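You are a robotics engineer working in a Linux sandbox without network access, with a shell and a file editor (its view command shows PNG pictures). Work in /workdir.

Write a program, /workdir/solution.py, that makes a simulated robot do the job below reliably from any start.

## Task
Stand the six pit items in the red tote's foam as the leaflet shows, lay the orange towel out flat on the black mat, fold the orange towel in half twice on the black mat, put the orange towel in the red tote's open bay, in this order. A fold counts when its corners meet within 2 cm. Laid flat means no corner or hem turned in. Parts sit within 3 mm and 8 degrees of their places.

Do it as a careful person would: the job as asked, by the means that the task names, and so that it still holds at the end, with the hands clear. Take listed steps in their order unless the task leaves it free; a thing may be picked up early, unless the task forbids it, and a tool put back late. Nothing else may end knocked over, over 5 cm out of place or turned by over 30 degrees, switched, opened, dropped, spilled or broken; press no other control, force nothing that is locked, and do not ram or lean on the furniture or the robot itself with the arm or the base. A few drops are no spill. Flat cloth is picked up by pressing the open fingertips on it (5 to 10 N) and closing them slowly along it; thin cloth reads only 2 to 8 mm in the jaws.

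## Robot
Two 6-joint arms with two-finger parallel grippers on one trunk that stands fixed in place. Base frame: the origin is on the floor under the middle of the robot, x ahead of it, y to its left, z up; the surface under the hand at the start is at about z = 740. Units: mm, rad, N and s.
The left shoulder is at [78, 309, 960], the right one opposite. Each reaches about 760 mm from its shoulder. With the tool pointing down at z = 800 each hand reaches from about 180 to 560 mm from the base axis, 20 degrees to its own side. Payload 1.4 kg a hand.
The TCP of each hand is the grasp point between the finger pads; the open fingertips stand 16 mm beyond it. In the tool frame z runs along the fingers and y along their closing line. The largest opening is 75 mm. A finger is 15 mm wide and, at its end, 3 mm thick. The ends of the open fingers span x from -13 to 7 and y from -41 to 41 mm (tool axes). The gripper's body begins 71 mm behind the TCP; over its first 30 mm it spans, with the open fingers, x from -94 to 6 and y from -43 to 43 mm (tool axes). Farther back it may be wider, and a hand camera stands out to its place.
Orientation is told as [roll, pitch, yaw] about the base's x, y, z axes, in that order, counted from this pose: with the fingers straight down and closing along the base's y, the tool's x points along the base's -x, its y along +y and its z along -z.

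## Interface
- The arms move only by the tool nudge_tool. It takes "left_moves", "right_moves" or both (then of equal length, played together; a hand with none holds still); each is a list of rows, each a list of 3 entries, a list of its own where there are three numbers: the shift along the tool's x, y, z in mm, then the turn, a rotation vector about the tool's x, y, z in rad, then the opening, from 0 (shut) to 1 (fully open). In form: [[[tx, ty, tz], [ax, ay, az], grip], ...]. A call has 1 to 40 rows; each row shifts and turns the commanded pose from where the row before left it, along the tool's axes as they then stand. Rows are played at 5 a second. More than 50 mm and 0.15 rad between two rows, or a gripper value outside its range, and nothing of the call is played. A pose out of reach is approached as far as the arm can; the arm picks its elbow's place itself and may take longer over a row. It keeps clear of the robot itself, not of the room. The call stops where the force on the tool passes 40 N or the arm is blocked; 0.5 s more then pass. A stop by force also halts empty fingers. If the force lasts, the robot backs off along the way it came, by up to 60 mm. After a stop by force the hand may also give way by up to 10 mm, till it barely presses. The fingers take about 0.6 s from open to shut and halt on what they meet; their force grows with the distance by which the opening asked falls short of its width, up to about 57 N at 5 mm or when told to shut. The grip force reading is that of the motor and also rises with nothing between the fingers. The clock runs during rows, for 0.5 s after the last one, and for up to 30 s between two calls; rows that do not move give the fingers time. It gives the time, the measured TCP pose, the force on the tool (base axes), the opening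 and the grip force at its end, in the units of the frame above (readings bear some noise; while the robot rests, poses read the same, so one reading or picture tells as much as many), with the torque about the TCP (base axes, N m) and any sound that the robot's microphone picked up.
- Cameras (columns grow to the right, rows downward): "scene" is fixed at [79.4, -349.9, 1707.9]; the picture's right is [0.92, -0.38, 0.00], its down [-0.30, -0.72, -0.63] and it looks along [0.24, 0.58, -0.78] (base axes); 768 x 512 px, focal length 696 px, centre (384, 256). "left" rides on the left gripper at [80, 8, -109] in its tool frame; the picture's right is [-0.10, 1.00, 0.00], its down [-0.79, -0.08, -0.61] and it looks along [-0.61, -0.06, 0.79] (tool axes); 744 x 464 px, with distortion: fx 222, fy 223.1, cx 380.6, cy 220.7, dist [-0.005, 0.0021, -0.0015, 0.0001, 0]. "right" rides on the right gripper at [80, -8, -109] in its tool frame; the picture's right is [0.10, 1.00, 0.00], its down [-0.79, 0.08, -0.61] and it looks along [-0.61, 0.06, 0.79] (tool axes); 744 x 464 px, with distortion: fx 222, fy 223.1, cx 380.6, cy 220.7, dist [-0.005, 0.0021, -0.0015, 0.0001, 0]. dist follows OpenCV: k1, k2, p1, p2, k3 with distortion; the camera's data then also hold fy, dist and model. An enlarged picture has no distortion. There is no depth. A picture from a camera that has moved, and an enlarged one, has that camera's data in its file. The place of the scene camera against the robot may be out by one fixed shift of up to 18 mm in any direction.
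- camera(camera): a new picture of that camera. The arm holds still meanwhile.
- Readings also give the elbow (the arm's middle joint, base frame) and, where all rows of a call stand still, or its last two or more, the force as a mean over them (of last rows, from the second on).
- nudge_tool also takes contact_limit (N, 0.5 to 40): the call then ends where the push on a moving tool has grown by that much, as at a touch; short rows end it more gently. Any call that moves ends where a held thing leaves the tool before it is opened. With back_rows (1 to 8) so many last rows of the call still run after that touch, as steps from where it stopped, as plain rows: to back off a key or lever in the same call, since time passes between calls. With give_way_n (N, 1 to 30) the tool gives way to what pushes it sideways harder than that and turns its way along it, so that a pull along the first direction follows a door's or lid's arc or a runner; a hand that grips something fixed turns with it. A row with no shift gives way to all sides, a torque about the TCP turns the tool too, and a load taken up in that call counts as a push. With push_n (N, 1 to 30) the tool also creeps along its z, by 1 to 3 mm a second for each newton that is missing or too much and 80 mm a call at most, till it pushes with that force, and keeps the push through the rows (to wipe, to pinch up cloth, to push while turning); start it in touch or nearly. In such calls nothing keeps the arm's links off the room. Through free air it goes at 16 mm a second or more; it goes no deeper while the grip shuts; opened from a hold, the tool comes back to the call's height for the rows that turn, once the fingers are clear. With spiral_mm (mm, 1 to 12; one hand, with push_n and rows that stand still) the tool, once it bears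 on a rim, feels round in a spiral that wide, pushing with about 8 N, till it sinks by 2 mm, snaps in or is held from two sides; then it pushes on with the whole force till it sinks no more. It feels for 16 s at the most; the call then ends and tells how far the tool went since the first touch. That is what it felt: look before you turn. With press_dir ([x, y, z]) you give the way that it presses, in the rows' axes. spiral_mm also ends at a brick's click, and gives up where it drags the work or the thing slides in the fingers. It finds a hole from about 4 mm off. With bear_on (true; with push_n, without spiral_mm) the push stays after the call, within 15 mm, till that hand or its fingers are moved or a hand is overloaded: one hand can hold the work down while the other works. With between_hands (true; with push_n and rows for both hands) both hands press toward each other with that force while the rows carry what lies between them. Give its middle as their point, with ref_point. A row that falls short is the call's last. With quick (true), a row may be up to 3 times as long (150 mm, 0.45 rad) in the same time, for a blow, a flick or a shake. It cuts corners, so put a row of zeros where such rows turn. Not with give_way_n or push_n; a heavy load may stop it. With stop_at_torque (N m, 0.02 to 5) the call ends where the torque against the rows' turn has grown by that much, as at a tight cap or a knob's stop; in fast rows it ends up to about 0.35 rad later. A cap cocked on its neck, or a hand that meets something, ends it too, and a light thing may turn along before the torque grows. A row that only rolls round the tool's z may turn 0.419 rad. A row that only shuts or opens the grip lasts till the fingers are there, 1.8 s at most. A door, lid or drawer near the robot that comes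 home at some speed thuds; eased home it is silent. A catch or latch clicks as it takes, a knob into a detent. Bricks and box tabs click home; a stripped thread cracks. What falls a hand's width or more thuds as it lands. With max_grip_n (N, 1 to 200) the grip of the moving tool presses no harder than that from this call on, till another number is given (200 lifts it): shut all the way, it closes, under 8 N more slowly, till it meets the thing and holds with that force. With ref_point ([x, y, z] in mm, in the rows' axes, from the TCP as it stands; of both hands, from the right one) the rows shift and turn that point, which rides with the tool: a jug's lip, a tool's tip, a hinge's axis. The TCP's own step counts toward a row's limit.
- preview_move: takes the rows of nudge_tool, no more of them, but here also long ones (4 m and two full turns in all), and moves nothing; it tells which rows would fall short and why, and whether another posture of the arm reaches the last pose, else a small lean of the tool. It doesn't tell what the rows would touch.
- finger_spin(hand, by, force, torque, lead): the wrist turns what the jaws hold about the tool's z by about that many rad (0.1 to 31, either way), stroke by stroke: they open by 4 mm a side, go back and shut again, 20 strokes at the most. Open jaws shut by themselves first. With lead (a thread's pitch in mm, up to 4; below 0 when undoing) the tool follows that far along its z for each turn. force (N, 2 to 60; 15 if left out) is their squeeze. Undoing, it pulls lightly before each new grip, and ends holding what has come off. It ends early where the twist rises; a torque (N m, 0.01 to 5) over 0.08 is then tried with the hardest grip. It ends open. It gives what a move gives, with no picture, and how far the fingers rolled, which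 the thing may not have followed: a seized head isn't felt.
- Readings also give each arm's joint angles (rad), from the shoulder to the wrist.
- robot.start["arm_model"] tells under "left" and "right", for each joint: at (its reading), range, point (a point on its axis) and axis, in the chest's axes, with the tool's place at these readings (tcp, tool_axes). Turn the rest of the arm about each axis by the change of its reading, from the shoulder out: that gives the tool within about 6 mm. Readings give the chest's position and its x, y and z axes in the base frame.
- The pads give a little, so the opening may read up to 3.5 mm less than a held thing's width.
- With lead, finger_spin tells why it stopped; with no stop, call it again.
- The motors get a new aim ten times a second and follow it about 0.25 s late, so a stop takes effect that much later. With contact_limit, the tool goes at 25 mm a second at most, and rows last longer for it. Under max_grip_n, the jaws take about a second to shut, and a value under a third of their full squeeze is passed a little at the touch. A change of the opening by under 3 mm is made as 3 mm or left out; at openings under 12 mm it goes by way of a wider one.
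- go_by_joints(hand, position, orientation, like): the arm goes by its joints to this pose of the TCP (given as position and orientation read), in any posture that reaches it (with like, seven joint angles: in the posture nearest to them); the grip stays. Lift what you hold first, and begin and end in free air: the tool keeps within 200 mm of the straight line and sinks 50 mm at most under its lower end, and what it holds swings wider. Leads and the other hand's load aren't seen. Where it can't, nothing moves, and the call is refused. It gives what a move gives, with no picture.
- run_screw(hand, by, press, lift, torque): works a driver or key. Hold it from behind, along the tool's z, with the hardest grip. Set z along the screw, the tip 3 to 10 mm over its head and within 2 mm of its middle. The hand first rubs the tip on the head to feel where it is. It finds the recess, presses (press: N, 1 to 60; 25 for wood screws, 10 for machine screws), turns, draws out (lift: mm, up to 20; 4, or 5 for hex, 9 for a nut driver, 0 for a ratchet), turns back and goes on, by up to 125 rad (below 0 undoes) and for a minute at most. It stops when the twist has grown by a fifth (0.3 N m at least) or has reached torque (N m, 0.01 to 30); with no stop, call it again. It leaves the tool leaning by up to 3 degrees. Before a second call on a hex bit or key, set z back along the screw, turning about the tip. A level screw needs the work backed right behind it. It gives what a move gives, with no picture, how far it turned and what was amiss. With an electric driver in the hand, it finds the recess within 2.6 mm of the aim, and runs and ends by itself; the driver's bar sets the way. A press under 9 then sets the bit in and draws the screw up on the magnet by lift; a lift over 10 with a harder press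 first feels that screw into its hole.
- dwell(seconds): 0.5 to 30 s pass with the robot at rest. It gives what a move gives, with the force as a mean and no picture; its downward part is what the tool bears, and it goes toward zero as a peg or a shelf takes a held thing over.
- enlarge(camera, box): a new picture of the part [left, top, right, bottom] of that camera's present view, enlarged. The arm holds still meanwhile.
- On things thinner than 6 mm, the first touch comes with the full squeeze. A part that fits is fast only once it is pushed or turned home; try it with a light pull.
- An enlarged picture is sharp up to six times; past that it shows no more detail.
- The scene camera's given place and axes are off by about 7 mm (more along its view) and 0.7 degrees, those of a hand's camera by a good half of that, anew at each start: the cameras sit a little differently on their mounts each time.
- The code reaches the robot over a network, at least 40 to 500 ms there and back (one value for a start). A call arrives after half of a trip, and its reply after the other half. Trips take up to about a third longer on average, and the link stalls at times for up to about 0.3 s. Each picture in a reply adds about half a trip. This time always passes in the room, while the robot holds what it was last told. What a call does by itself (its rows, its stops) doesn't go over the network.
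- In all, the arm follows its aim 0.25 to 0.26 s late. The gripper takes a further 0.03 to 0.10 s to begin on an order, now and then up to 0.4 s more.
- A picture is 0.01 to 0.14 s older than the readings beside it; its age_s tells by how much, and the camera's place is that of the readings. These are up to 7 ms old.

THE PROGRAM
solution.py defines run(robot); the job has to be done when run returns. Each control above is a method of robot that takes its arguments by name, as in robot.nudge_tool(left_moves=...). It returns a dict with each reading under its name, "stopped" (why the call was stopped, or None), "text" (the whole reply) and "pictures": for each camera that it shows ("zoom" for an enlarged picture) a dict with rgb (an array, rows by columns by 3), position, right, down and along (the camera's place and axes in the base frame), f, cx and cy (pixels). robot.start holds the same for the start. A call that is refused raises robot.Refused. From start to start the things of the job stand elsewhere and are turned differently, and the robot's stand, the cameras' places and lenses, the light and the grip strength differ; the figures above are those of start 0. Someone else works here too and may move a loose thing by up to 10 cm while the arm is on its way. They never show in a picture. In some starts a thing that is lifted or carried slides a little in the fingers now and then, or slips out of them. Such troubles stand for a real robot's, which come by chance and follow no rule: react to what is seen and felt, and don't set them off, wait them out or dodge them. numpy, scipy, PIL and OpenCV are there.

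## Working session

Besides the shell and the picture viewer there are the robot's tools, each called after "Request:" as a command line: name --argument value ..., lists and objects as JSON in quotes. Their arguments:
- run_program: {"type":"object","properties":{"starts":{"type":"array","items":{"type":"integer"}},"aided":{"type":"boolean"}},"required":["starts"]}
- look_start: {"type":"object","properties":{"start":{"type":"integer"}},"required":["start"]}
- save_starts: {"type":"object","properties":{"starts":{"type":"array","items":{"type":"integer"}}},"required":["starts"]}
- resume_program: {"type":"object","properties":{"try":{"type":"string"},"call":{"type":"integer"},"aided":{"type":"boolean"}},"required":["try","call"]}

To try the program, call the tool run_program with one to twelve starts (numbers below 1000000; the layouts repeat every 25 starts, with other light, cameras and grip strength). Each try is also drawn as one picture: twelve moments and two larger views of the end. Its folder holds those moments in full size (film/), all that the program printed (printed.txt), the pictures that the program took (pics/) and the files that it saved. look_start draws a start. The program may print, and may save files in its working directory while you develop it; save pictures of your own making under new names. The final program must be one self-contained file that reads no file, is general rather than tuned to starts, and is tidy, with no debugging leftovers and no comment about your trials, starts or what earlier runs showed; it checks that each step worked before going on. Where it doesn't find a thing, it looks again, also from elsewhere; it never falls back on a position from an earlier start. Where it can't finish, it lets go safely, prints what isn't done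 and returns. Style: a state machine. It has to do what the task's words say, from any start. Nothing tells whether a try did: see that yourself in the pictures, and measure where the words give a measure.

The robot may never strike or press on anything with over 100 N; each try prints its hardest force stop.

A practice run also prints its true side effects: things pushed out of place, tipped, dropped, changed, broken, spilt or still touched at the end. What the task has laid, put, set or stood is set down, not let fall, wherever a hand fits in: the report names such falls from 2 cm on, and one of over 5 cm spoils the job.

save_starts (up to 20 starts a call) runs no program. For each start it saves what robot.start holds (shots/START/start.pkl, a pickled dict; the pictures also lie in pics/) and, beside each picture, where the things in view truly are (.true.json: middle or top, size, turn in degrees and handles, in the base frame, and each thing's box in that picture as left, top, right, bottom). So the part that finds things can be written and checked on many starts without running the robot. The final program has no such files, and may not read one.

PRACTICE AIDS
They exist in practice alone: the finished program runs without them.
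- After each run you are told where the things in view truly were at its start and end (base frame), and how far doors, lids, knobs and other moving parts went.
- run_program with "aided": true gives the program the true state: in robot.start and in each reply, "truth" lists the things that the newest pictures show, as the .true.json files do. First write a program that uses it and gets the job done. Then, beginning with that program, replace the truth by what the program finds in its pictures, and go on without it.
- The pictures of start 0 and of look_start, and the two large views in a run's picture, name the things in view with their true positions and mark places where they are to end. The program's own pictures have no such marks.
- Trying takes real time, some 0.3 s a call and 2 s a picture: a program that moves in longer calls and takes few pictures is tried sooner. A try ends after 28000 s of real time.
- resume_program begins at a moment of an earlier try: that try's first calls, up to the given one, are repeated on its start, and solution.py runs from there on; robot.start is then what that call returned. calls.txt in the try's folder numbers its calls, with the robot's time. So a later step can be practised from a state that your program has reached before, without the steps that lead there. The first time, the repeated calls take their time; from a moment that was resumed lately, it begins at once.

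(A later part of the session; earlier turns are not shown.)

```bash
cd /workdir; cat src/00_head.py src/10_arm.py src/20_picture.py src/25_station.py
```

```text
"""Packs the pit kit: six items into the tote's foam, then the towel, flattened and folded twice.

Lengths are in mm, angles in rad. The world frame lies on the middle of the mat's top: x across the
mat toward the leaflet, y along it away from the tote, z up. The readings of the arms are off by
degrees, so every picture is matched against the mat's red line, the tote and the fingers, and a
Kalman filter learns from this where the hands and cameras truly are.
"""
import itertools
from collections import Counter
from dataclasses import dataclass, replace

import cv2
import numpy as np
from scipy.ndimage import gaussian_filter1d, maximum_filter1d
from scipy.spatial.transform import Rotation


class StepFailed(Exception):
    """A step did not work; the state machine decides whether to try it again."""
# ---------------------------------------------------------------- poses and the arms' geometry

HANDS = ("left", "right")
SIDE = {"left": 1, "right": -1}
OTHER = {"left": "right", "right": "left"}
FULL_OPENING = 75.0
FINGERTIP = 16.0
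UP = np.array([0.0, 0.0, 1.0])
TOOL_DOWN = np.diag([-1.0, 1.0, -1.0])
UPPER_ARM, FOREARM, WRIST_LINK = 264.0, np.array([-60.0, 0.0, 245.0]), 74.0
WRIST_TO_TCP = np.array([44.0, 0.0, 166.3])
ELBOW_STRAIGHT = np.arctan2(60, 245)
JOINT_LOW = np.array([-2.583, -1.536, ELBOW_STRAIGHT + 0.2, -1.536, 0.3, -2.059])
JOINT_HIGH = np.array([3.019, 2.059, 2.8, 1.536, 2.84, 2.059])


def turn_about(axis, angle):
    """Rotation matrices about one coordinate axis; the angle may be an array."""
    angle = np.asarray(angle, float)
    i, j = (axis + 1) % 3, (axis + 2) % 3
    turn = np.zeros(angle.shape + (3, 3))
    turn[..., axis, axis] = 1
    turn[..., i, i] = turn[..., j, j] = np.cos(angle)
    turn[..., j, i] = np.sin(angle)
    turn[..., i, j] = -np.sin(angle)
    return turn


def from_rotvec(vector):
    return Rotation.from_rotvec(vector).as_matrix()


def to_rotvec(matrix):
    return Rotation.from_matrix(matrix).as_rotvec()


def wrap(angle):
    return (angle + np.pi) % (2 * np.pi) - np.pi


def length(vectors):
    return np.linalg.norm(vectors, axis=-1)


def unit(vectors):
    return vectors / (np.linalg.norm(vectors, axis=-1, keepdims=True) + 1e-9)


def heading(vector):
    return np.arctan2(vector[..., 1], vector[..., 0])


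def at_height(points, z):
    points = np.asarray(points, float)
    return np.stack(np.broadcast_arrays(points[..., 0], points[..., 1], z), -1)


def pose(place, turn=np.eye(3)):
    """4x4 poses from places and rotation matrices, broadcast against each other."""
    place = np.asarray(place, float)
    out = np.zeros(np.broadcast_shapes(place.shape[:-1], turn.shape[:-2]) + (4, 4))
    out[..., :3, :3], out[..., :3, 3], out[..., 3, 3] = turn, place, 1
    return out


def flat_pose(x, y, yaw, z=0.0):
    return pose(np.stack(np.broadcast_arrays(x, y, z), -1), turn_about(2, yaw))


def inverse(frame):
    return np.linalg.inv(frame)


def carry(frame, points):
    """Points (rows) given in a frame, or in each of many frames, told outside it."""
    return points @ np.swapaxes(frame[..., :3, :3], -1, -2) + frame[..., None, :3, 3]


def shifted(frame, by):
    return pose(frame[..., :3, 3] + by, frame[..., :3, :3])


def twisted(frame, twist):
    """The frame turned about its own origin by twist[:3] and shifted by twist[3:6]."""
    return pose(frame[:3, 3] + twist[3:6], from_rotvec(twist[:3]) @ frame[:3, :3])


def twist_between(a, b):
    return np.r_[to_rotvec(b[:3, :3] @ a[:3, :3].T), b[:3, 3] - a[:3, 3]]


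def tool_turn(azimuth, lean, roll=0.0):
    """Fingers down with the camera behind them, leaning out toward the azimuth, then rolled."""
    return turn_about(2, azimuth) @ turn_about(1, -np.asarray(lean)) @ TOOL_DOWN @ turn_about(2, roll)


def arm_root(hand):
    return np.array([60.0, 300.0 * SIDE[hand], 960.0])


def link_frames(hand, q):
    """Base-frame poses of the six links and the tool; q may hold many postures."""
    s = SIDE[hand]
    q = np.moveaxis(q, -1, 0)
    steps = [pose(arm_root(hand), turn_about(2, -s * q[0])),
             pose([20, 0, 0], turn_about(1, q[1])),
             pose([0, 0, UPPER_ARM], turn_about(1, q[2])),
             pose(FOREARM, turn_about(1, q[3])),
             pose([0, 0, WRIST_LINK], turn_about(0, s * (np.pi / 2 - q[4]))),
             pose([0, 0, 0], turn_about(2, -s * q[5])),
             pose(WRIST_TO_TCP)]
    return list(itertools.accumulate(steps, np.matmul))


def solve_joints(hand, tool):
    """Joint angles for base-frame tool poses, and how far they stay from the joints' ends."""
    s = SIDE[hand]
    wrist = tool[..., :3, 3] - tool[..., :3, :3] @ WRIST_TO_TCP - arm_root(hand)
    azimuth = heading(wrist)
    turn = turn_about(2, -azimuth) @ tool[..., :3, :3]
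    pitch = np.arctan2(turn[..., 0, 2], turn[..., 2, 2])
    out = length(wrist[..., :2]) - 20 - WRIST_LINK * np.sin(pitch)
    up = wrist[..., 2] - WRIST_LINK * np.cos(pitch)
    fore = length(FOREARM)
    cosine = (out ** 2 + up ** 2 - UPPER_ARM ** 2 - fore ** 2) / (2 * UPPER_ARM * fore)
    bend = np.arccos(np.clip(cosine, -1, 1))
    shoulder = np.arctan2(out, up) - np.arctan2(fore * np.sin(bend), UPPER_ARM + fore * np.cos(bend))
    elbow = bend + ELBOW_STRAIGHT
    q = np.stack([-s * azimuth, shoulder, elbow, wrap(pitch - shoulder - elbow),
                  np.pi / 2 + s * np.arcsin(np.clip(turn[..., 1, 2], -1, 1)),
                  -s * np.arctan2(turn[..., 1, 0], turn[..., 1, 1])], -1)
    margin = np.minimum(q - JOINT_LOW, JOINT_HIGH - q).min(-1) - np.maximum(cosine - 1, 0)
    return q, np.minimum(margin, shoulder_gap(hand, tool) / 100)


def shoulder_gap(hand, tool):
    """The room between the hand's camera and its own shoulder, for base-frame tool poses."""
    return length((carry(tool, np.array([[88.0, 0, -120]]))[..., 0, :] - arm_root(hand))[..., :2]) - 62


def camera_mount(hand):
    s = SIDE[hand]
    return pose([80.1, 7.8 * s, -109.4], turn_about(2, np.pi / 2 + 0.0974 * s) @ turn_about(0, -0.6589))


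# Sections of a finger: tool z, x of its front, x of its back, thickness.
FINGER_SECTIONS = [(16, 3.5, -6.3, 1.5), (11, 6.5, -11, 2), (0, 6.5, -21, 4), (-15, 6.5, -35, 6.6),
                   (-30, 6.5, -49, 13), (-46, 6.5, -62, 20), (-66, 6.5, -72, 24)]
BODY_CORNERS = np.array([*itertools.product(np.linspace(6, -94, 6), np.linspace(-45, 45, 5), [-68]),
                         *itertools.product((6, -44, -94), (-45, 0, 45), [-101])])
HAND_BALLS = np.array([(-44, 0, -125, 36), (-44, 0, -170, 40), (88, 0, -120, 20), (50, 0, -140, 12),
                       (15, 0, -140, 12)], float)


def finger_points(opening, side):
    return np.array([(x, side * (opening / 2 + y), z) for z, front, back, thick in FINGER_SECTIONS
                     for x in (front, (front + back) / 2, back) for y in (0, thick)])


def hand_balls(opening):
    """Points and radii, in the tool frame, that stand for the gripper and its camera."""
    points = np.vstack([finger_points(opening, 1), finger_points(opening, -1), BODY_CORNERS])
    return np.vstack([points, HAND_BALLS[:, :3]]), np.r_[np.clip(-points[:, 2] / 14, 0, 5), HAND_BALLS[:, 3] + 5]


def arm_balls(hand, q):
    """Base-frame points and radii that stand for the arm from its shoulder to its wrist."""
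    frames = link_frames(hand, q)
    share = np.linspace(0, 1, 6)[:, None]
    points = np.concatenate([carry(frames[1], share * [0, 0, UPPER_ARM]),
                             carry(frames[2], share * [0, 0, FOREARM[2]] + [FOREARM[0], 0, 0]),
                             carry(frames[3], np.array([(-45.0, 0, 30), (-60.0, 0, WRIST_LINK)]))], -2)
    return points, np.full(points.shape[-2], 45.0)
# ---------------------------------------------------------------- pictures and edge fitting

class Picture:
    """A camera's picture with its lens, its pose in the world and the pixels the robot hides."""

    def __init__(self, data, camera):
        self.camera = camera
        self.rgb = np.asarray(data["rgb"], np.float32)
        self.size = np.array(self.rgb.shape[1::-1])
        self.focal = np.array([data["f"], data.get("fy", data["f"])])
        self.centre = np.array([data["cx"], data["cy"]]) - 0.5
        self.dist = np.asarray(data.get("dist", np.zeros(5)))
        axes = np.column_stack([data["right"], data["down"], data["along"]])
        self.stated = pose(data["position"], from_rotvec(to_rotvec(axes)))
        self.frame = self.stated
        self.hidden = np.zeros(self.rgb.shape[:2], np.uint8)
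        self.covered = self.orange = None
        self.locked, self.merit = False, 0.0
        r, g, b = cv2.split(self.rgb)
        self.grey = (r + g + b) / 3
        self.red = r - np.maximum(g, b) - 1.5 * np.maximum(g - b - 0.1 * g, 0)

    @property
    def eye(self):
        return self.frame[:3, 3]

    def depth(self, points):
        return (points - self.eye) @ self.frame[:3, 2]

    def distort(self, xy):
        x, y = xy[..., 0], xy[..., 1]
        k1, k2, p1, p2 = self.dist[:4]
        r2 = np.minimum(x * x + y * y, 6)
        k = 1 + r2 * (k1 + r2 * k2)
        return np.stack([x * k + 2 * p1 * x * y + p2 * (r2 + 2 * x * x),
                         y * k + p1 * (r2 + 2 * y * y) + 2 * p2 * x * y], -1)

    def project(self, points, frame=None):
        frame = self.frame if frame is None else frame
        local = (points - frame[:3, 3]) @ frame[:3, :3]
        depth = np.maximum(local[..., 2], length(local[..., :2]) / 8 + 1e-6)
        return self.distort(local[..., :2] / depth[..., None]) * self.focal + self.centre

    def rays(self, pixels):
        xy = (pixels - self.centre) / self.focal
        return unit(at_height(2 * xy - self.distort(xy), 1.0)) @ self.frame[:3, :3].T

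    def on_plane(self, pixels, z):
        rays = self.rays(pixels)
        return self.eye + rays * ((z - self.eye[2]) / np.minimum(rays[..., 2:], -1e-3))

    def sample(self, image, pixels):
        flat = pixels.reshape(-1, 2).astype(np.float32)
        rows = np.resize(flat, (len(flat) // 1024 + 1, 1024, 2))
        values = cv2.remap(image, rows, None, cv2.INTER_LINEAR, borderMode=cv2.BORDER_REPLICATE)
        return values.reshape((-1,) + image.shape[2:])[:len(flat)].reshape(pixels.shape[:-1] + image.shape[2:])

    def within(self, pixels, border=3):
        return ((pixels > border) & (pixels < self.size - 1 - border)).all(-1)

    def shows(self, pixels):
        return self.within(pixels) & (self.sample(self.hidden, pixels) == 0)

    def hide_hull(self, points, margin):
        hull = cv2.convexHull(np.int32(self.project(points)))
        width = 2 * margin * self.focal[0] / max(np.median(self.depth(points)), 50)
        cv2.fillConvexPoly(self.hidden, hull, 255)
        cv2.polylines(self.hidden, [hull], True, 255, max(1, int(width)))

    def hide_balls(self, points, radii):
        for pixel, depth, radius in zip(self.project(points), self.depth(points), radii):
            if depth > 2 * radius:
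                slant = np.hypot(1, length((pixel - self.centre) / self.focal))
                cv2.circle(self.hidden, np.int32(pixel).tolist(), int(radius * slant * self.focal[0] / depth), 255, -1)

    def profiles(self, image, pixels, normals, steps):
        """The image across each edge, averaged a little along it."""
        along = np.arange(-2, 3)[:, None] * (normals[:, None, None, ::-1] * [1, -1])
        across = pixels[:, None] + steps[:, None] * normals[:, None]
        return self.sample(image, across[:, :, None] + along).mean(2)


def rise(profiles):
    """Height of the step at each place of profiles that are sampled every half pixel."""
    return 5 * gaussian_filter1d(profiles, 2, axis=1, order=1)


def any_step(picture, pixels, normals, steps):
    return length(rise(picture.profiles(picture.rgb, pixels, normals, steps)))


def image_normals(project, points, tangents, outward):
    """Unit normals of edges in the picture, and pixels per mm along them."""
    pixels = project(points)
    normals = unit(project(points + tangents) - pixels)[:, ::-1] * [1, -1]
    scale = np.sum((project(points + outward) - pixels) * normals, 1)
    return normals * np.where(scale < 0, -1, 1)[:, None], abs(scale)


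@dataclass
class Edges:
    """Sample points of a model's edges in one picture."""
    project: object     # change of the parameters -> pixels
    normals: np.ndarray
    respond: object     # pixels, normals, steps -> edge strength at each step
    noise: object       # pixels


@dataclass
class Fit:
    change: np.ndarray
    cov: np.ndarray
    matched: int = 0
    share: float = 0.0


def search_edges(strength, steps, slope, start, cov):
    """The parameters whose edges best meet the measured strengths, by annealed sampling."""
    rng = np.random.default_rng(0)
    root = np.linalg.cholesky(cov)
    gain = slope @ root
    merit = np.maximum(strength, 0) / (np.maximum(strength, 0) + 20)
    rows = np.arange(len(slope))
    pool = rng.normal(size=(2500, len(cov)))
    slack = steps[-1] / 6
    while True:
        width = max(slack * 2, 1)
        blurred = gaussian_filter1d(maximum_filter1d(merit, int(width) | 1, axis=1), width / 2, axis=1)
        columns = np.clip(np.rint((pool @ gain.T - slope @ start - steps[0]) * 2), 0, len(steps) - 1)
        score = blurred[rows, columns.astype(int)].mean(1) - 0.002 * np.sum(pool ** 2, 1)
        best = pool[np.argsort(-score)[:25]]
        if slack < 1:
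            return root @ best[0]
        spread = np.linalg.inv(gain.T @ gain / len(gain) * len(cov) / slack ** 2 + 4 * np.eye(len(cov)))
        jitter = rng.normal(size=(1000, len(cov))) @ np.linalg.cholesky(spread).T
        pool = np.vstack([best, np.repeat(best, 40, 0) + jitter])
        slack *= 0.72


def nearest_peaks(strength, steps, expected, window):
    """Sub-pixel offset of the best edge near each expected offset, and whether there is one."""
    before, middle, after = strength[:, :-2], strength[:, 1:-1], strength[:, 2:]
    apart = (steps[1:-1] - expected[:, None]) / window[:, None]
    merit = np.where((middle >= before) & (middle > after) & (middle > 7), middle * (1 - apart ** 2), 0)
    pick = np.arange(len(merit)), merit.argmax(1)
    bend = np.minimum(before[pick] - 2 * middle[pick] + after[pick], -1e-6)
    fine = np.clip(0.25 * (before[pick] - after[pick]) / bend, -0.5, 0.5)
    return steps[1:-1][pick[1]] + fine, merit[pick] > 0


def fit_edges(edges_at, cov):
    """Robust fit of a model's edges, under a zero-mean prior on the change of its parameters."""
    change, probe = np.zeros(len(cov)), np.sqrt(np.diag(cov)) * 0.01
    prior = np.linalg.inv(cov)
    for stage in range(3):
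        sets = [edges for edges in edges_at(change) if len(edges.normals)]
        if sum(len(edges.normals) for edges in sets) < 12:
            return Fit(np.zeros(len(cov)), cov)
        pixels = [edges.project(change) for edges in sets]
        slope = np.vstack([np.column_stack([np.sum((edges.project(change + d) - at) * edges.normals, 1)
                                            for d in np.diag(probe)]) for edges, at in zip(sets, pixels)]) / probe
< truncated lines 354-370 >
...p.linalg.inv(information), int(matched.sum()), float(matched.mean()))
# ---------------------------------------------------------------- the mat, the tote and the calibration

MAT_HALF = np.array([165.0, 230.0])
MAT_CORNERS = at_height(np.array([(1, 1), (-1, 1), (-1, -1), (1, -1)]) * MAT_HALF, 0.0)
MAT_LINE_HALF = np.array([157.15, 222.0])
MAT_HEIGHT = 742.0
TOTE_HALF = np.array([150.0, 130.0])
TOTE_BESIDE_MAT = np.array([-10.0, -390.0])
RIM_TOP, FOAM_TOP, POCKET_FLOOR, BAY_FLOOR = 26.0, 24.0, 12.0, 2.0
BAY_MIDDLE, BAY_HALF = np.array([46.5, 0.0]), np.array([100.0, 127.0])
FOAM_MIDDLE, FOAM_HALF = np.array([-102.0, 0.0]), np.array([45.0, 126.8])
POCKET_GAP = 0.7
# Middle in the tote's frame, then the radius or the half sides of what belongs there.
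POCKETS = {"pink grease pot": ((-78, -60), (14,)), "purple step gauge": ((-78, 35), (7, 40)),
           "blue cleaner bottle": ((-120, 42), (10.5,)), "yellow oil bottle": ((-120, 92), (13,)),
           "green battery tin": ((-120, -78), (16, 28)), "clear wheel tube": ((-120, -12), (16,))}
RED_LINE, TOTE_RIM, FOAM_EDGE, POCKET_RIM, POCKET_FOOT = range(5)


def ring(count):
    angles = np.arange(count) * 2 * np.pi / count
    return np.column_stack([np.cos(angles), np.sin(angles)])


def outline(half, spacing, inset=0.0):
    """Points and outward normals round a circle (one half size) or a rectangle (two)."""
    if len(half) == 1:
        normals = ring(int(2 * np.pi * half[0] / spacing))
        return normals * half[0], normals
    points, normals = [], []
    for normal in ring(4).round():
        along = normal[::-1]
        end = abs(along @ half) - inset
        for t in np.linspace(-end, end, max(2, int(2 * end / spacing))):
            points.append(normal * half + t * along)
            normals.append(normal)
    return np.array(points), np.array(normals)


def station_model(filled):
    """Edge points, their outward normals and kinds; all but the red line are in the tote's frame."""
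    parts = [(RED_LINE, (0, 0), 0.1, outline(MAT_LINE_HALF, 9, 8)),
             (TOTE_RIM, (0, 0), RIM_TOP, outline(TOTE_HALF, 12, 14)),
             (FOAM_EDGE, FOAM_MIDDLE, FOAM_TOP + 0.8, outline(FOAM_HALF, 9, 10))]
    for name, (middle, half) in POCKETS.items():
        if name not in filled:
            edge = outline(np.add(half, POCKET_GAP), 4.5, 4)
            parts += [(POCKET_RIM, middle, FOAM_TOP, edge), (POCKET_FOOT, middle, POCKET_FLOOR, edge)]
    return (np.vstack([at_height(edge[0] + middle, z) for _, middle, z, edge in parts]),
            np.vstack([at_height(edge[1], 0.0) for *_, edge in parts]),
            np.concatenate([np.full(len(edge[0]), kind) for kind, *_, edge in parts]))


def station_edges(picture, tote, model, change):
    """The station's edges as the camera, moved by change[:6], sees them with the tote moved by the rest."""
    def placed(d, points, kinds):
        return np.where((kinds == RED_LINE)[:, None], points, carry(flat_pose(*(tote + d[6:])), points))

    local, outward, kinds = model
    frame = twisted(picture.frame, change)
    points = placed(change, local, kinds)
    outward = placed(change, local + outward, kinds) - points
    normals, scale = image_normals(lambda p: picture.project(p, frame), points, np.cross(UP, outward), outward)
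    view = frame[:3, 3] - points
    facing = np.sum(view * outward, 1) / view[:, 2]
    seen = picture.shows(picture.project(points, frame)) & (scale > 0.12)
    seen &= (kinds != TOTE_RIM) | (facing < 0)
    seen &= (kinds != POCKET_RIM) | (facing > 0.02)
    seen &= (kinds != POCKET_FOOT) | ((facing * scale < -0.35) & (length(view[:, :2]) < 0.7 * view[:, 2]))
    local, kinds, scale = local[seen], kinds[seen], scale[seen]

    def respond(pixels, directions, steps):
        red = picture.profiles(picture.red, pixels, directions, steps)
        grey = picture.profiles(picture.grey, pixels, directions, steps)
        strength = rise(np.where((kinds >= POCKET_RIM)[:, None], grey, red))
        strength[kinds == TOTE_RIM] *= -1
        widths = np.where(kinds == RED_LINE, np.clip(np.rint(scale * 4), 2, 24), 0)
        for width in set(widths) - {0}:
            strength[widths == width] = -2.5 * width ** 2 * gaussian_filter1d(red[widths == width], width, order=2)
        return strength

    return [Edges(lambda d: picture.project(placed(d, local, kinds), twisted(picture.frame, d)),
                  normals[seen], respond, np.maximum(1.0, scale * np.where(kinds == FOAM_EDGE, 0.9, 0.45)))]


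def finger_edges(picture, mount, opening, change):
    """The straight edges of both fingers, as seen from the camera's mount moved by change."""
    lines = np.array([[(6.5, 2.3, 8.3), (6.5, 6.1, -13)], [(6.5, 7.3, -17), (6.5, 17.0, -40)],
                      [(2, 0, 16), (-5, 0, 16)], [(-7.8, 0, 14.65), (-27.8, 0, -7.25)]])
    share = np.linspace(0, 1, 12)[:, None, None]
    points = (lines[:, 0] + share * (lines[:, 1] - lines[:, 0])).reshape(-1, 3) + [0, opening / 2, 0]
    tangents = np.tile(unit(lines[:, 1] - lines[:, 0]), (len(share), 1))
    points, tangents = (np.vstack([rows, rows * [1, -1, 1]]) for rows in (points, tangents))
    frame = twisted(mount, change)
    seen = picture.within(picture.project(points, frame))
    normals, _ = image_normals(lambda p: picture.project(p, frame), points[seen], tangents[seen], UP)
    return [Edges(lambda d: picture.project(points[seen], twisted(mount, d)), normals,
                  lambda *where: any_step(picture, *where), max(1.0, picture.focal[0] / 500))]


def station_guesses(picture):
    """Likely poses (x, y, yaw) of the mat in the base frame, from where the picture is red."""
    cell, half = 8.0, 72
    x, y = np.meshgrid(np.arange(-450, 1400, cell), np.arange(-1200, 1200, cell), indexing="ij")
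    pixels = picture.project(np.stack([x, y, np.full_like(x, MAT_HEIGHT + 8)], -1), picture.stated)
    inside = picture.within(pixels)
    area = np.float32(picture.red > 18 + 0.15 * picture.grey)
    line = cv2.morphologyEx(cv2.GaussianBlur(picture.red, (0, 0), 0.8), cv2.MORPH_TOPHAT, np.ones((9, 9)))
    line = cv2.dilate(np.float32((line > 16) & (picture.red > 0)), np.ones((5, 5)))
    area, line = (np.float32(picture.sample(image, pixels) * inside) for image in (area, line))
    line = cv2.GaussianBlur(line, (0, 0), 1.5)
    grid = (np.moveaxis(np.indices((2 * half + 1,) * 2), 0, -1) - half) * cell
    found = []
    for yaw in np.radians(np.arange(-100, 100, 4)):
        local = grid @ turn_about(2, yaw)[:2, :2]
        off_line = (abs(local) - MAT_LINE_HALF).max(-1)
        off_bay = (abs(local - TOTE_BESIDE_MAT - BAY_MIDDLE) - BAY_HALF).max(-1)
        score = 0
        for image, on, off in ((line, abs(off_line) < 6, abs(abs(off_line) - 35) < 6),
                               (area, off_bay < 0, abs(off_bay - 35) < 20)):
            score = score + cv2.matchTemplate(image, np.float32(on / on.sum() - off / off.sum()), cv2.TM_CCORR)
        i, j = np.unravel_index(score.argmax(), score.shape)
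        found.append((score[i, j], x[i + half, 0], y[0, j + half], yaw))
    return [guess[1:] for guess in sorted(found, reverse=True)[:3]]


class Calibration:
    """Kalman filter over the robot's stand, the tote's place, the cameras' mounts and the arms' errors."""

    JOINT_AXES = (2, 1, 1, 1, 0, 2)
    LINK_MASSES = (0, 1.5, 1.0, 0.5, 0.4, 0.7)
    PLAY = np.r_[[0.002] * 3, [0.004] * 3, [0.5] * 3]

    def __init__(self, mat, gaze=UP):
        links = [np.r_[np.where(np.arange(3) == axis, 0.025, 0.004), [1.2] * 3] for axis in self.JOINT_AXES]
        doubts = {"stand": [0.002, 0.002, 0.06, 25, 25, 3], "tote": [6, 6, 0.02], "scene": [0.009] * 3 + [12] * 3}
        for hand in HANDS:
            doubts[hand, "links"] = np.r_[np.concatenate(links), [0.004] * 6, [0.004] * 6]
            doubts[hand, "play"] = self.PLAY
            doubts[hand, "mount"] = [0.005] * 3 + [3.0] * 3
        ends = np.cumsum([len(doubt) for doubt in doubts.values()])
        self.part = {name: slice(end - len(doubt), end) for (name, doubt), end in zip(doubts.items(), ends)}
        self.cov = np.diag(np.concatenate(list(doubts.values())) ** 2)
        self.mean = np.zeros(len(self.cov))
        self.mean[self.part["tote"]] = [*TOTE_BESIDE_MAT, 0]
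        self.first_stand = inverse(flat_pose(*mat, MAT_HEIGHT))
        self.last_seen = {hand: np.zeros(6) for hand in HANDS}
        self.gaze = gaze
        self.settled = False

    def __getitem__(self, name):
        return self.mean[self.part[name]]

    @property
    def base(self):
        """The base frame's pose in the world."""
        return twisted(np.eye(4), self["stand"]) @ self.first_stand

    @property
    def tote(self):
        return flat_pose(*self["tote"])

    def mount(self, hand):
        return twisted(camera_mount(hand), self[hand, "mount"])

    def error_slopes(self, hand, q):
        """How the link errors (offsets, sag, backlash) and the passing play twist the tool, in base axes."""
        frames = link_frames(hand, q)
        places = np.array([frame[:3, 3] for frame in frames])
        middles = (places[:-1] + places[1:]) / 2
        links, joints, loads = [], [], []
        for i, (frame, axis) in enumerate(zip(frames, self.JOINT_AXES)):
            turn = frame[:3, :3]
            links.append(np.block([[turn, np.zeros((3, 3))], [np.cross(turn.T, places[6] - places[i]).T, turn]]))
            joints.append(links[-1][:, axis])
            loads.append(np.cross(self.LINK_MASSES[i:] @ (middles[i:] - places[i]), UP) @ turn[:, axis] / 100)
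        joints, loads = np.array(joints).T, np.array(loads)
        return (np.hstack(links + [joints * loads, joints * np.tanh(loads / 0.15)]),
                np.hstack([joints, np.eye(6)[:, 3:]]))

    def play_left(self, hand, q):
        return np.exp(-length(q - self.last_seen[hand]) / 1.5 - 0.03)

    def error(self, hand, q):
        links, play = self.error_slopes(hand, q)
        return links @ self[hand, "links"] + play @ self[hand, "play"] * self.play_left(hand, q) / np.exp(-0.03)

    def true_pose(self, hand, read, q):
        return self.base @ twisted(read, self.error(hand, q))

    def reading_for(self, hand, tool):
        """What the arm reads when its tool truly is at this world pose."""
        wanted = read = inverse(self.base) @ tool
        for _ in range(2):
            read = twisted(wanted, -self.error(hand, solve_joints(hand, read)[0]))
        return read

    def slope(self, name):
        return np.eye(len(self.mean))[self.part[name]]

    def absorb(self, slope, fit):
        prior = slope @ self.cov @ slope.T
        gain = np.linalg.solve(prior, slope @ self.cov).T
        self.mean += gain @ fit.change
        self.cov -= gain @ (prior - fit.cov) @ gain.T
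        self.cov = (self.cov + self.cov.T) / 2

    def loosen(self, name, doubt):
        self.cov[self.part[name], self.part[name]] += np.diag(np.square(doubt))

    def move_tote(self, place):
        self.mean[self.part["tote"]] = place
        self.loosen("tote", [6, 6, 0.04])

    def see_fingers(self, picture, opening):
        slope = self.slope((picture.camera, "mount"))
        mount = self.mount(picture.camera)
        fit = fit_edges(lambda d: finger_edges(picture, mount, opening, d), slope @ self.cov @ slope.T)
        if fit.share > 0.7:
            self.absorb(slope, fit)
        return fit.share > 0.7

    def camera_frame(self, picture, read, q):
        """The camera's world pose, and the slope of its twist against the filter's state."""
        def lever(turn, origin):
            return np.block([[turn, np.zeros((3, 3))], [np.cross(turn.T, frame[:3, 3] - origin).T, turn]])

        name, base = picture.camera, self.base
        if name == "scene":
            frame = base @ twisted(picture.stated, self["scene"])
            slope = lever(base[:3, :3], frame[:3, 3]) @ self.slope("scene")
        else:
            tool = self.true_pose(name, read, q)
            frame = tool @ self.mount(name)
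            links, play = self.error_slopes(name, q)
            slope = (lever(base[:3, :3], tool[:3, 3])
                     @ (links @ self.slope((name, "links")) + play @ self.slope((name, "play")))
                     + lever(tool[:3, :3], frame[:3, 3]) @ self.slope((name, "mount")))
        return frame, slope + lever(np.eye(3), self["stand"][3:]) @ self.slope("stand")

    def see_station(self, picture, read=None, q=None, filled=()):
        """Matches the mat and the tote in the picture, learns from it and sets the picture's pose."""
        if picture.camera != "scene":
            kept, part = self.play_left(picture.camera, q), self.part[picture.camera, "play"]
            self.mean[part] *= kept
            self.cov[part] *= kept
            self.cov[:, part] *= kept
            self.loosen((picture.camera, "play"), self.PLAY * np.sqrt(1 - kept ** 2))
            self.last_seen[picture.camera] = q
        else:
            self.loosen("scene", np.repeat([0.002, 1.5], 3) * (1 + 8 * length(picture.stated[:3, 2] - self.gaze)))
            self.gaze = picture.stated[:3, 2]
        picture.frame, slope = self.camera_frame(picture, read, q)
        slope = np.vstack([slope, self.slope("tote")])
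        model = station_model(filled)

        def match(tote, doubt):
            cov = slope @ self.cov @ slope.T + np.diag(np.r_[np.zeros(6), doubt] ** 2)
            return fit_edges(lambda d: station_edges(picture, tote, model, d), cov)

        fit = match(self["tote"], np.zeros(3))
        if self.settled and fit.share < 0.7:
            moved = self["tote"] + match(self["tote"], [40, 40, 0.15]).change[6:]
            second = match(moved, [6, 6, 0.04])
            if second.share > 0.75 and second.matched > max(60, fit.matched + 30):
                self.move_tote(moved)
                fit = second
        surprise = fit.change @ np.linalg.solve(slope @ self.cov @ slope.T, fit.change)
        picture.locked = fit.matched >= np.clip(3 * surprise, 25, 60) and fit.share > 0.45
        picture.merit = fit.matched * fit.share
        if picture.locked:
            self.absorb(slope, fit)
            picture.frame = twisted(picture.frame, fit.change)
        return fit


def find_mat(pictures):
    """The mat's rough pose in the base frame, from the best match of the station in any of the pictures."""
    best, most = None, 50
    for picture in pictures:
        for guess in station_guesses(picture):
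            calibration = Calibration(guess)
            picture.frame = calibration.base @ picture.stated
            doubt = np.r_[[0.025 if picture.camera == "scene" else 0.05] * 3, [12] * 3, 8, 8, 0.02]
            model = station_model(())
            fit = fit_edges(lambda d: station_edges(picture, calibration["tote"], model, d), np.diag(doubt ** 2))
            merit = fit.matched * fit.share * (2 if picture.camera == "scene" else 1)
            if merit > most:
                best, most = guess, merit
    return best
```

```bash
cd /workdir; cat src/30_rig.py
```

```text
# ---------------------------------------------------------------- moving and looking

NEVER = 1e3
NO_LAYER = 0.8


@dataclass
class Block:
    """An upright obstacle: the pose of its foot, its radius or half sides, and its height."""
    frame: np.ndarray
    half: tuple
    height: float
    hollow: bool = False

    @property
    def top(self):
        return self.frame[2, 3] + self.height

    def across(self, points):
        """Level distance from the obstacle's side."""
        local = (points - self.frame[:3, 3]) @ self.frame[:3, :2]
        if len(self.half) == 1:
            return length(local) - self.half[0]
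        across = corner_distance(abs(local[..., 0]) - self.half[0], abs(local[..., 1]) - self.half[1])
        return abs(across + 1.5) - 1.5 if self.hollow else across

    def corners(self):
        foot = outline(self.half, sum(self.half) / 2)[0]
        return carry(self.frame, np.vstack([at_height(foot, 0.0), at_height(foot, self.height)]))


@dataclass
class Heap:
    """An upright obstacle over a convex outline that runs anticlockwise."""
    foot: np.ndarray
    top: float

    def across(self, points):
        outward = unit(np.roll(self.foot, -1, 0) - self.foot)[:, ::-1] * [1, -1]
        return (points[..., :2] @ outward.T - np.sum(self.foot * outward, 1)).max(-1)

    def corners(self):
        return np.vstack([at_height(self.foot, 0.0), at_height(self.foot, self.top / 2)])


def corner_distance(a, b):
    """Signed distance from a right-angled corner, given those from its two sides."""
    return np.hypot(np.maximum(a, 0), np.maximum(b, 0)) + np.minimum(np.maximum(a, b), 0)


def room_distance(points):
    """Distance to what stands round the mat: sill, window, leaflet, and the next table's things."""
    x, y, z = np.moveaxis(points, -1, 0)
    sill = np.maximum(320 - y, z - 140)
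    window = 385 - y
    leaflet = np.maximum(np.maximum(0.9 * (172 + 0.45 * z - x), y - 40), z - 270)
    next_table = np.maximum(y + 565, z - 80)
    return np.minimum(np.minimum(sill, window), np.minimum(leaflet, next_table))


def between(a, b, speed, turn_speed=0.12):
    """Poses on the straight way from a to b, one for each row."""
    twist = twist_between(a, b)
    count = int(np.ceil(max(length(twist[3:]) / speed, length(twist[:3]) / turn_speed, 1)))
    return [twisted(a, twist * (i + 1) / count) for i in range(count)]


class Rig:
    """The robot, moved and read in the world frame."""

    def __init__(self, robot):
        self.robot = robot
        self.readings = dict(robot.start)
        self.aim = {hand: self.read(hand) for hand in HANDS}
        self.opening = {hand: min(self.width(hand), FULL_OPENING) for hand in HANDS}
        self.calibration = None
        self.blocks = {}
        self.filled = set()
        self.load = dict.fromkeys(HANDS)
        self.pressed = set()
        self.lenses = {}

    def call(self, control, **arguments):
        try:
            reply = getattr(self.robot, control)(**arguments)
        except self.robot.Refused as refusal:
            raise StepFailed(f"{control} was refused: {refusal}") from refusal
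        self.readings.update(reply)
        return reply

    def read(self, hand):
        turn = Rotation.from_euler("xyz", self.readings[hand + "_orientation"]).as_matrix()
        return pose(self.readings[hand + "_position"], turn @ TOOL_DOWN)

    def joints(self, hand):
        return np.delete(self.readings[hand + "_joint angles"], 2)

    def width(self, hand):
        return self.readings[hand + "_gripper_width"]

    def tool(self, hand):
        return self.calibration.true_pose(hand, self.read(hand), self.joints(hand))

    def root(self, hand):
        return carry(self.calibration.base, arm_root(hand)[None])[0]

    def solve(self, hand, tools):
        return solve_joints(hand, inverse(self.calibration.base) @ tools)

    def hand_points(self, hand, opening=None):
        """Tool-frame points and radii of the hand as it is, with its load, or of the bare hand at an opening."""
        points, radii = hand_balls(self.width(hand) if opening is None else opening)
        if self.load[hand] is None or opening is not None:
            return points, radii
        return np.vstack([points, self.load[hand]]), np.r_[radii, np.zeros(len(self.load[hand]))]

    def body(self, hand, q, opening=None):
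        """World points and radii of the whole arm and of what it holds."""
        arm, arm_radii = arm_balls(hand, q)
        points, radii = self.hand_points(hand, opening)
        points = np.concatenate([carry(link_frames(hand, q)[6], points), arm], -2)
        return carry(self.calibration.base, points), np.r_[radii, arm_radii]

    def bulk(self, hand, q):
        """A few large balls round the arm, for keeping the two arms apart."""
        arm, radii = arm_balls(hand, q)
        balls = np.vstack([HAND_BALLS, [(-5, 0, -5, 25), (-25, 35, -55, 40), (-25, -35, -55, 40), (-60, 0, -85, 55)]])
        points = np.concatenate([carry(link_frames(hand, q)[6], balls[:, :3]), arm], -2)
        return carry(self.calibration.base, points), np.r_[balls[:, 3], radii]

    def arms_apart(self, hand, q, other_q):
        (a, a_radii), (b, b_radii) = self.bulk(hand, q), self.bulk(OTHER[hand], other_q)
        return (length(a[..., :, None, :] - b[..., None, :, :]) - a_radii[:, None] - b_radii).min((-1, -2))

    def obstacles(self):
        base, tote = self.calibration.base, self.calibration.tote
        return {"trunk": Block(base @ pose([45, 0, 790]), (132, 442), 67),
                "mast": Block(base @ pose([-30, 0, 850]), (60,), 1000),
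                "rim": Block(tote, tuple(TOTE_HALF), RIM_TOP, hollow=True),
                "foam": Block(tote @ flat_pose(*FOAM_MIDDLE, 0), tuple(FOAM_HALF), FOAM_TOP), **self.blocks}

    def distance(self, points, spare=()):
        """Distance from points to the nearest obstacle that is not spared."""
        nearest = room_distance(points)
        if "table" not in spare:
            nearest = np.minimum(nearest, points[..., 2])
        for name, block in self.obstacles().items():
            if name not in spare:
                nearest = np.minimum(nearest, corner_distance(block.across(points), points[..., 2] - block.top))
        return nearest

    def pose_costs(self, hand, tools, opening, spare=()):
        """How awkward each tool pose is for working on the table; NEVER or more where it cannot be taken."""
        costs = np.full(tools.shape[:-2], NEVER)
        lean = np.arccos(np.clip(-tools[..., 2, 2], -1, 1))
        index = np.nonzero(lean < 1.0)
        q, margin = self.solve(hand, tools[index])
        margin = np.minimum(margin, self.solve(hand, shifted(tools[index], 50 * UP))[1] + 0.1)
        index, q, margin = tuple(axis[margin > 0.05] for axis in index), q[margin > 0.05], margin[margin > 0.05]
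        points, radii = self.body(hand, q, opening)
        floor = (self.distance(points, (*spare, *self.blocks)) - radii).min(-1)
        room = (self.distance(points, (*spare, "table", "foam", "rim", "towel")) - radii).min(-1)
        costs[index] = (lean[index] ** 2 + 6 * np.maximum(0.25 - margin, 0) + 0.1 * abs(q[:, 5])
                        + 0.02 * np.maximum(7 - room, 0) ** 2 + NEVER * ((floor < 0) | (room < -5)))
        if "towel" in self.blocks and "towel" not in spare:
            costs[index] += 0.03 * np.maximum(-(self.distance(points, spare) - radii).min(-1), 0)
        return costs

    def clearance(self, hand, q, spare=(), opening=None):
        points, radii = self.body(hand, q, opening)
        return (self.distance(points, spare) - radii).min(-1)

    def play(self, aims, openings=None, **options):
        """Plays base-frame aims row by row; tells why the robot stopped, or None."""
        count = max(len(way) for way in aims.values())
        for first in range(0, count, 40):
            moves, reached = {}, dict(self.aim)
            for hand, way in aims.items():
                rows = moves[hand + "_moves"] = []
                widths = np.broadcast_to((openings or {}).get(hand, self.opening[hand]), count)
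                for i in range(first, min(first + 40, count)):
                    goal = way[min(i, len(way) - 1)]
                    step = inverse(reached[hand]) @ goal
                    reached[hand], self.opening[hand] = goal, float(np.clip(widths[i], 0, FULL_OPENING))
                    rows.append([step[:3, 3].tolist(), to_rotvec(step[:3, :3]).tolist(),
                                 self.opening[hand] / FULL_OPENING])
            stopped = self.call("nudge_tool", **moves, **options)["stopped"]
            for hand in aims:
                behind = twist_between(reached[hand], self.read(hand))
                strayed = length(behind[3:]) > 25 or length(behind[:3]) > 0.1
                self.aim[hand] = reached[hand]
                if stopped or strayed or "push_n" in options:
                    self.aim[hand] = self.read(hand)
                    self.pressed.add(hand)
            if stopped:
                return stopped
        return None

    def hang_free(self, hand):
        """Once a hand that pressed on something is in free air again, its aim is where it is."""
        if hand in self.pressed:
            self.aim[hand] = self.read(hand)
            self.pressed.remove(hand)

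    def move(self, hand, goal, speed=30, opening=None, **options):
        """Takes one hand straight to a world pose, at so many mm a row."""
        way = between(self.aim[hand], self.calibration.reading_for(hand, goal), speed)
        return self.play({hand: way}, None if opening is None else {hand: opening}, **options)

    def shift(self, hand, by, speed=20, **options):
        """Shifts the hand's aim by a world vector."""
        goal = shifted(self.aim[hand], np.asarray(by) @ self.calibration.base[:3, :3])
        return self.play({hand: between(self.aim[hand], goal, speed)}, **options)

    def lower(self, hand, goal, limit=12):
        """Takes a hand down to a world pose, keeping its present lag; tells whether it met something."""
        miss = twist_between(self.read(hand), self.calibration.reading_for(hand, goal))
        return self.play({hand: between(self.aim[hand], twisted(self.aim[hand], miss), 5)}, contact_limit=limit)

    def settle(self, hand, goal, within=0.6, tries=5):
        """Works the soft, sticky joints up to a nearby pose."""
        for _ in range(tries):
            miss = twist_between(self.read(hand), self.calibration.reading_for(hand, goal))
            if length(miss[3:] * [1, 1, 0.6]) < within and length(miss[:3]) < 0.02:
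                return
            aim = twisted(self.aim[hand], miss * np.repeat([0.5, 0.9], 3))
            self.play({hand: between(self.aim[hand], aim, 10) + [aim]})

    def grip(self, hand, opening, rows=1, **options):
        widths = np.linspace(min(self.width(hand), FULL_OPENING), opening, rows + 1)[1:]
        return self.play({hand: [self.aim[hand]] * rows}, {hand: widths}, **options)

    def holds(self, hand):
        return self.load[hand] is not None and self.width(hand) > NO_LAYER

    def let_go(self, hand):
        """Sets down what the hand holds, opens the fingers a little and, if the hand is low, raises it."""
        if self.holds(hand):
            self.shift(hand, -self.tool(hand)[2, 3] * UP, speed=5, contact_limit=7)
        self.load[hand] = None
        if self.opening[hand] < 1:
            self.grip(hand, self.width(hand) + 16, rows=2)
        height = self.tool(hand)[2, 3]
        if height < 95:
            self.shift(hand, (115 - height) * UP)

    def route(self, hand, goal_q, spare=()):
        """Postures on a clear way through the joints' space."""
        start, other_q = self.joints(hand), self.joints(OTHER[hand])
        share = np.linspace(0, 1, 25)[:, None]
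        straight = start + share * (goal_q - start)
        rng = np.random.default_rng(0)

        def room(q):
            return np.min([self.clearance(hand, q, spare), self.arms_apart(hand, q, other_q),
                           shoulder_gap(hand, link_frames(hand, q)[6])], 0)

        ends = room(np.array([start, goal_q]))
        need = np.minimum(25, np.minimum(ends[0] - 1 + 120 * share[:, 0], ends[1] - 1 + 120 * share[::-1, 0]))
        bow, shape = np.zeros((2, 6)), np.sin(np.pi * share * [1, 2])
        for size, count in ((0, 1), (0.2, 60), (0.3, 80), (0.3, 80), (0.2, 80)):
            bows = bow + size * rng.normal(size=(count, 2, 6)) * [[1], [0.4]] * [0.5, 1, 1, 1, 0.5, 0.3]
            bows[0] = bow
            ways = np.clip(straight + shape @ bows, np.minimum(JOINT_LOW + 0.02, straight),
                           np.maximum(JOINT_HIGH - 0.02, straight))
            lack = np.maximum(need - room(ways), 0)
            best = np.argmin(lack.sum(1) + 3 * length(bows.reshape(count, -1)))
            bow = bows[best]
            if lack[best].max() < 1:
                return ways[best]
        if (room(ways[best]) < np.minimum(need, 8)).any():
            raise StepFailed(f"the {hand} arm has no clear way")
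        return ways[best]

    def travel(self, hand, goal, opening=None, spare=(), speed=45):
        """Takes one hand through free air to a world pose."""
        self.hang_free(hand)
        goal_q, margin = solve_joints(hand, self.calibration.reading_for(hand, goal))
        if margin < -0.25:
            raise StepFailed(f"the {hand} arm does not reach")
        way = self.route(hand, np.clip(goal_q, JOINT_LOW + 0.01, JOINT_HIGH - 0.01), spare)
        self.pass_through({hand: link_frames(hand, way[1:])[6]}, speed, opening)

    def glide(self, hand, goal, gap=15, speed=15):
        """Carries a load level and low, round or over what is in the way, so that it cannot fall far."""
        self.hang_free(hand)
        start, share = self.tool(hand), np.linspace(0, 1, 40)[:, None]
        turn = goal[:3, :3] @ start[:3, :3].T
        yaw = np.arctan2(turn[1, 0] - turn[0, 1], turn[0, 0] + turn[1, 1])
        tilts = from_rotvec(share * to_rotvec(turn_about(2, -yaw) @ turn)) @ start[:3, :3]
        turns = turn_about(2, share.T * [[yaw], [yaw - np.copysign(2 * np.pi, yaw)]]) @ tilts
        bows = np.random.default_rng(0).normal(size=(60, 2, 2)) * np.linspace(0, 90, 60)[:, None, None] * [[1], [0.5]]
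        places = start[:3, 3] + share * (goal - start)[:3, 3] + at_height(np.sin(np.pi * share * [1, 2]) @ bows, 0.0)
        tools = pose(places[:, None], turns).reshape(-1, len(share), 4, 4)
        points, radii = self.hand_points(hand)
        points = carry(tools, points)
        ground = np.zeros(points.shape[:-1])
        for block in self.obstacles().values():
            ground = np.maximum(ground, block.top * (block.across(points) < radii + 10))
        lift = maximum_filter1d(np.maximum(ground + radii + gap - points[..., 2], 0).max(-1), 3)
        tools[..., 2, 3] += lift
        q, margin = self.solve(hand, tools)
        room = np.minimum((room_distance(points + lift[..., None, None] * UP) - radii).min(-1),
                          self.arms_apart(hand, q, self.joints(OTHER[hand])))
        bad = (margin < 0.02) | (room < min(gap, room[:, [0, -1]].min() - 1))
        cost = np.sum(length(np.diff(tools[..., :3, 3], axis=1)) * (20 + lift[:, 1:]), 1) + 1e7 * bad.any(1)
        if cost.min() >= 1e7:
            return self.travel(hand, shifted(goal, 25 * UP), speed=speed)
        self.pass_through({hand: [self.calibration.reading_for(hand, tool) for tool in tools[cost.argmin()]]}, speed)

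    def pass_through(self, marks, speed, opening=None):
        """Plays equally long chains of base-frame aims, one for each hand, at an even pace."""
        marks = {hand: [self.aim[hand], *way] for hand, way in marks.items()}
        steps = {hand: np.array([twist_between(a, b) for a, b in zip(way, way[1:])]) for hand, way in marks.items()}
        pace = np.max([np.maximum(length(way[:, 3:]) / speed, length(way[:, :3]) / 0.135) for way in steps.values()], 0)
        time = np.r_[0, np.cumsum(pace + 1e-6)]
        rows = np.interp(np.linspace(0, time[-1], int(np.ceil(time[-1])) + 1)[1:-1], time, np.arange(len(time)))
        aims = {hand: [twisted(way[int(row)], steps[hand][int(row)] * (row % 1)) for row in rows] + way[-1:] * 2
                for hand, way in marks.items()}
        stopped = self.play(aims, None if opening is None else dict.fromkeys(marks, opening))
        for hand, way in marks.items():
            if stopped or length(self.read(hand)[:3, 3] - way[-1][:3, 3]) > 35:
                raise StepFailed(f"the {hand} arm fell short ({stopped})")

    def rest_pose(self, hand):
        """A raised pose near the arm's own shoulder that is clear of the room and of the work."""
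        swings = np.radians(np.arange(-50, 80, 10))
        q = np.tile([0, -0.55, 2.15, 1.2, np.pi / 2, 0], (len(swings), 1))
        q[:, 0] = -swings
        merit = np.minimum(self.clearance(hand, q), 50) - 10 * abs(swings - 0.45)
        return self.calibration.base @ link_frames(hand, q[merit.argmax()])[6]

    def rest(self, hand):
        goal = self.rest_pose(hand)
        if length(goal[:3, 3] - self.tool(hand)[:3, 3]) > 60:
            self.travel(hand, goal)

    def calibrate(self, pictures):
        """Starts the calibration from pictures of the present moment; tells whether they show the station."""
        mat = find_mat(pictures)
        if mat is None:
            return False

        def agreement(order):
            self.calibration = Calibration(mat, pictures[0].stated[:3, 2])
            for picture in order:
                if picture.camera != "scene":
                    self.calibration.see_fingers(picture, self.width(picture.camera))
                self.register(picture)
            return sum(picture.merit for picture in order)

        merit = agreement(max((pictures[i:] + pictures[:i] for i in range(len(pictures))), key=agreement))
        self.calibration.settled = True
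        return merit > 60

    def register(self, picture):
        """Finds the picture's true pose, with the robot's own parts masked out."""
        hand = picture.camera
        picture.hidden[:] = 0
        arm = () if hand == "scene" else (self.read(hand), self.joints(hand))
        picture.frame, _ = self.calibration.camera_frame(picture, *(arm or (None, None)))
        for other in HANDS:
            tool = self.tool(other)
            parts = [finger_points(self.width(other), side) for side in (1, -1)] + [BODY_CORNERS]
            if other == hand:
                parts = [piece for finger in parts[:2] for piece in (finger[:24], finger[18:])] + parts[2:]
                parts.append(np.array(list(itertools.product((-14, -44), (-32, 32), (-100, -175))), float))
            else:
                picture.hide_balls(*self.body(other, self.joints(other)))
            for points in parts:
                if other == hand or picture.depth(carry(tool, points)).min() > 30:
                    picture.hide_hull(carry(tool, points), 1.0 if other == hand else 6)
        by_robot = picture.hidden.copy()
        loads = [carry(self.tool(other), load) for other, load in self.load.items() if load is not None]
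        for points in loads + [block.corners() for name, block in self.blocks.items() if name != "towel"]:
            if len(points) and picture.depth(points).min() > 20:
                picture.hide_hull(points, 2)
        picture.covered = cv2.dilate(picture.hidden, np.ones((9, 9)))
        picture.orange = towel_pixels(picture)
        picture.hidden[cv2.dilate(cv2.erode(picture.orange, np.ones((5, 5))), np.ones((9, 9))) > 0.5] = 255
        self.calibration.see_station(picture, *arm, filled=self.filled)
        picture.hidden = by_robot
        return picture

    def snapshot(self, camera):
        self.lenses[camera] = self.call("camera", camera=camera)["pictures"][camera]
        return Picture(self.lenses[camera], camera)

    def look(self, camera, around=None, margin=15):
        """A registered picture; enlarged round the given world points, if any."""
        if around is None or camera == "scene":
            lens = self.register(self.snapshot(camera))
            if around is None:
                return lens
        else:
            lens = Picture(self.lenses[camera], camera)
            lens.frame, _ = self.calibration.camera_frame(lens, self.read(camera), self.joints(camera))
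        pixels = np.clip(lens.project(around), 0, lens.size)
        low, high = pixels.min(0) - margin, pixels.max(0) + margin
        size = lens.size * np.clip(((high - low) / lens.size).max(), 1 / 5.5, 0.97)
        corner = np.clip((low + high - size) / 2, 0, lens.size - size)
        reply = self.call("enlarge", camera=camera, box=np.r_[corner, corner + size].astype(int).tolist())
        return self.register(Picture(reply["pictures"]["zoom"], camera))

    def viewpoint(self, hand, target, distance, steep=1.0, gaze=0.3):
        """A clear tool pose whose camera sees the target, ahead of the fingertips, from high above."""
        azimuth, lean, roll, far, ahead = (grid.ravel() for grid in np.meshgrid(
            heading(target - self.root(hand)) + np.radians([-30, -15, 0, 15, 30]), np.radians(np.arange(-18, 80, 8)),
            [0.0], distance * np.array([0.85, 1, 1.2, 1.5]), np.radians([12, 18, 24, 30])))
        turn = tool_turn(azimuth, lean, roll)
        sight = np.column_stack([-np.sin(ahead), 0 * ahead, np.cos(ahead)]) * far[:, None]
        tools = pose(target - np.einsum("nij,nj->ni", turn, sight + camera_mount(hand)[:3, 3]), turn)
        q, margin = self.solve(hand, tools)
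        cost = (steep * abs(lean + ahead) + abs(np.log(far / distance)) + 1.5 * abs(ahead - gaze)
                + 0.2 * abs(q[:, 5]) + 20 * np.maximum(0.1 - margin, 0)
                + 0.1 * np.maximum(35 - self.clearance(hand, q), 0))
        return tools[cost.argmin()]

    def nearest_hand(self, place):
        return min(HANDS, key=lambda hand: length(self.root(hand) - place))

    def lookouts(self):
        """Hands and the places that they look at in a search, nearest to where a hand is first."""
        targets = at_height(np.array([(0, -110), (-10, -390), (0, 130), (-130, -230), (130, -230)]), 0.0)
        pairs = [(hand, target) for hand in HANDS for target in targets if length(self.root(hand) - target) < 800]
        return sorted(pairs, key=lambda pair: length(self.tool(pair[0])[:3, 3] - pair[1]))

    def make_way(self, hand, goal):
        """Rests the other arm if it is free and near this hand's way to the goal."""
        way = np.linspace(self.joints(hand), self.solve(hand, goal)[0], 8)
        if not self.holds(OTHER[hand]) and self.arms_apart(hand, way, self.joints(OTHER[hand])).min() < 70:
            self.rest(OTHER[hand])

    def go(self, hand, goal, **options):
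        self.make_way(hand, goal)
        self.travel(hand, goal, **options)
```

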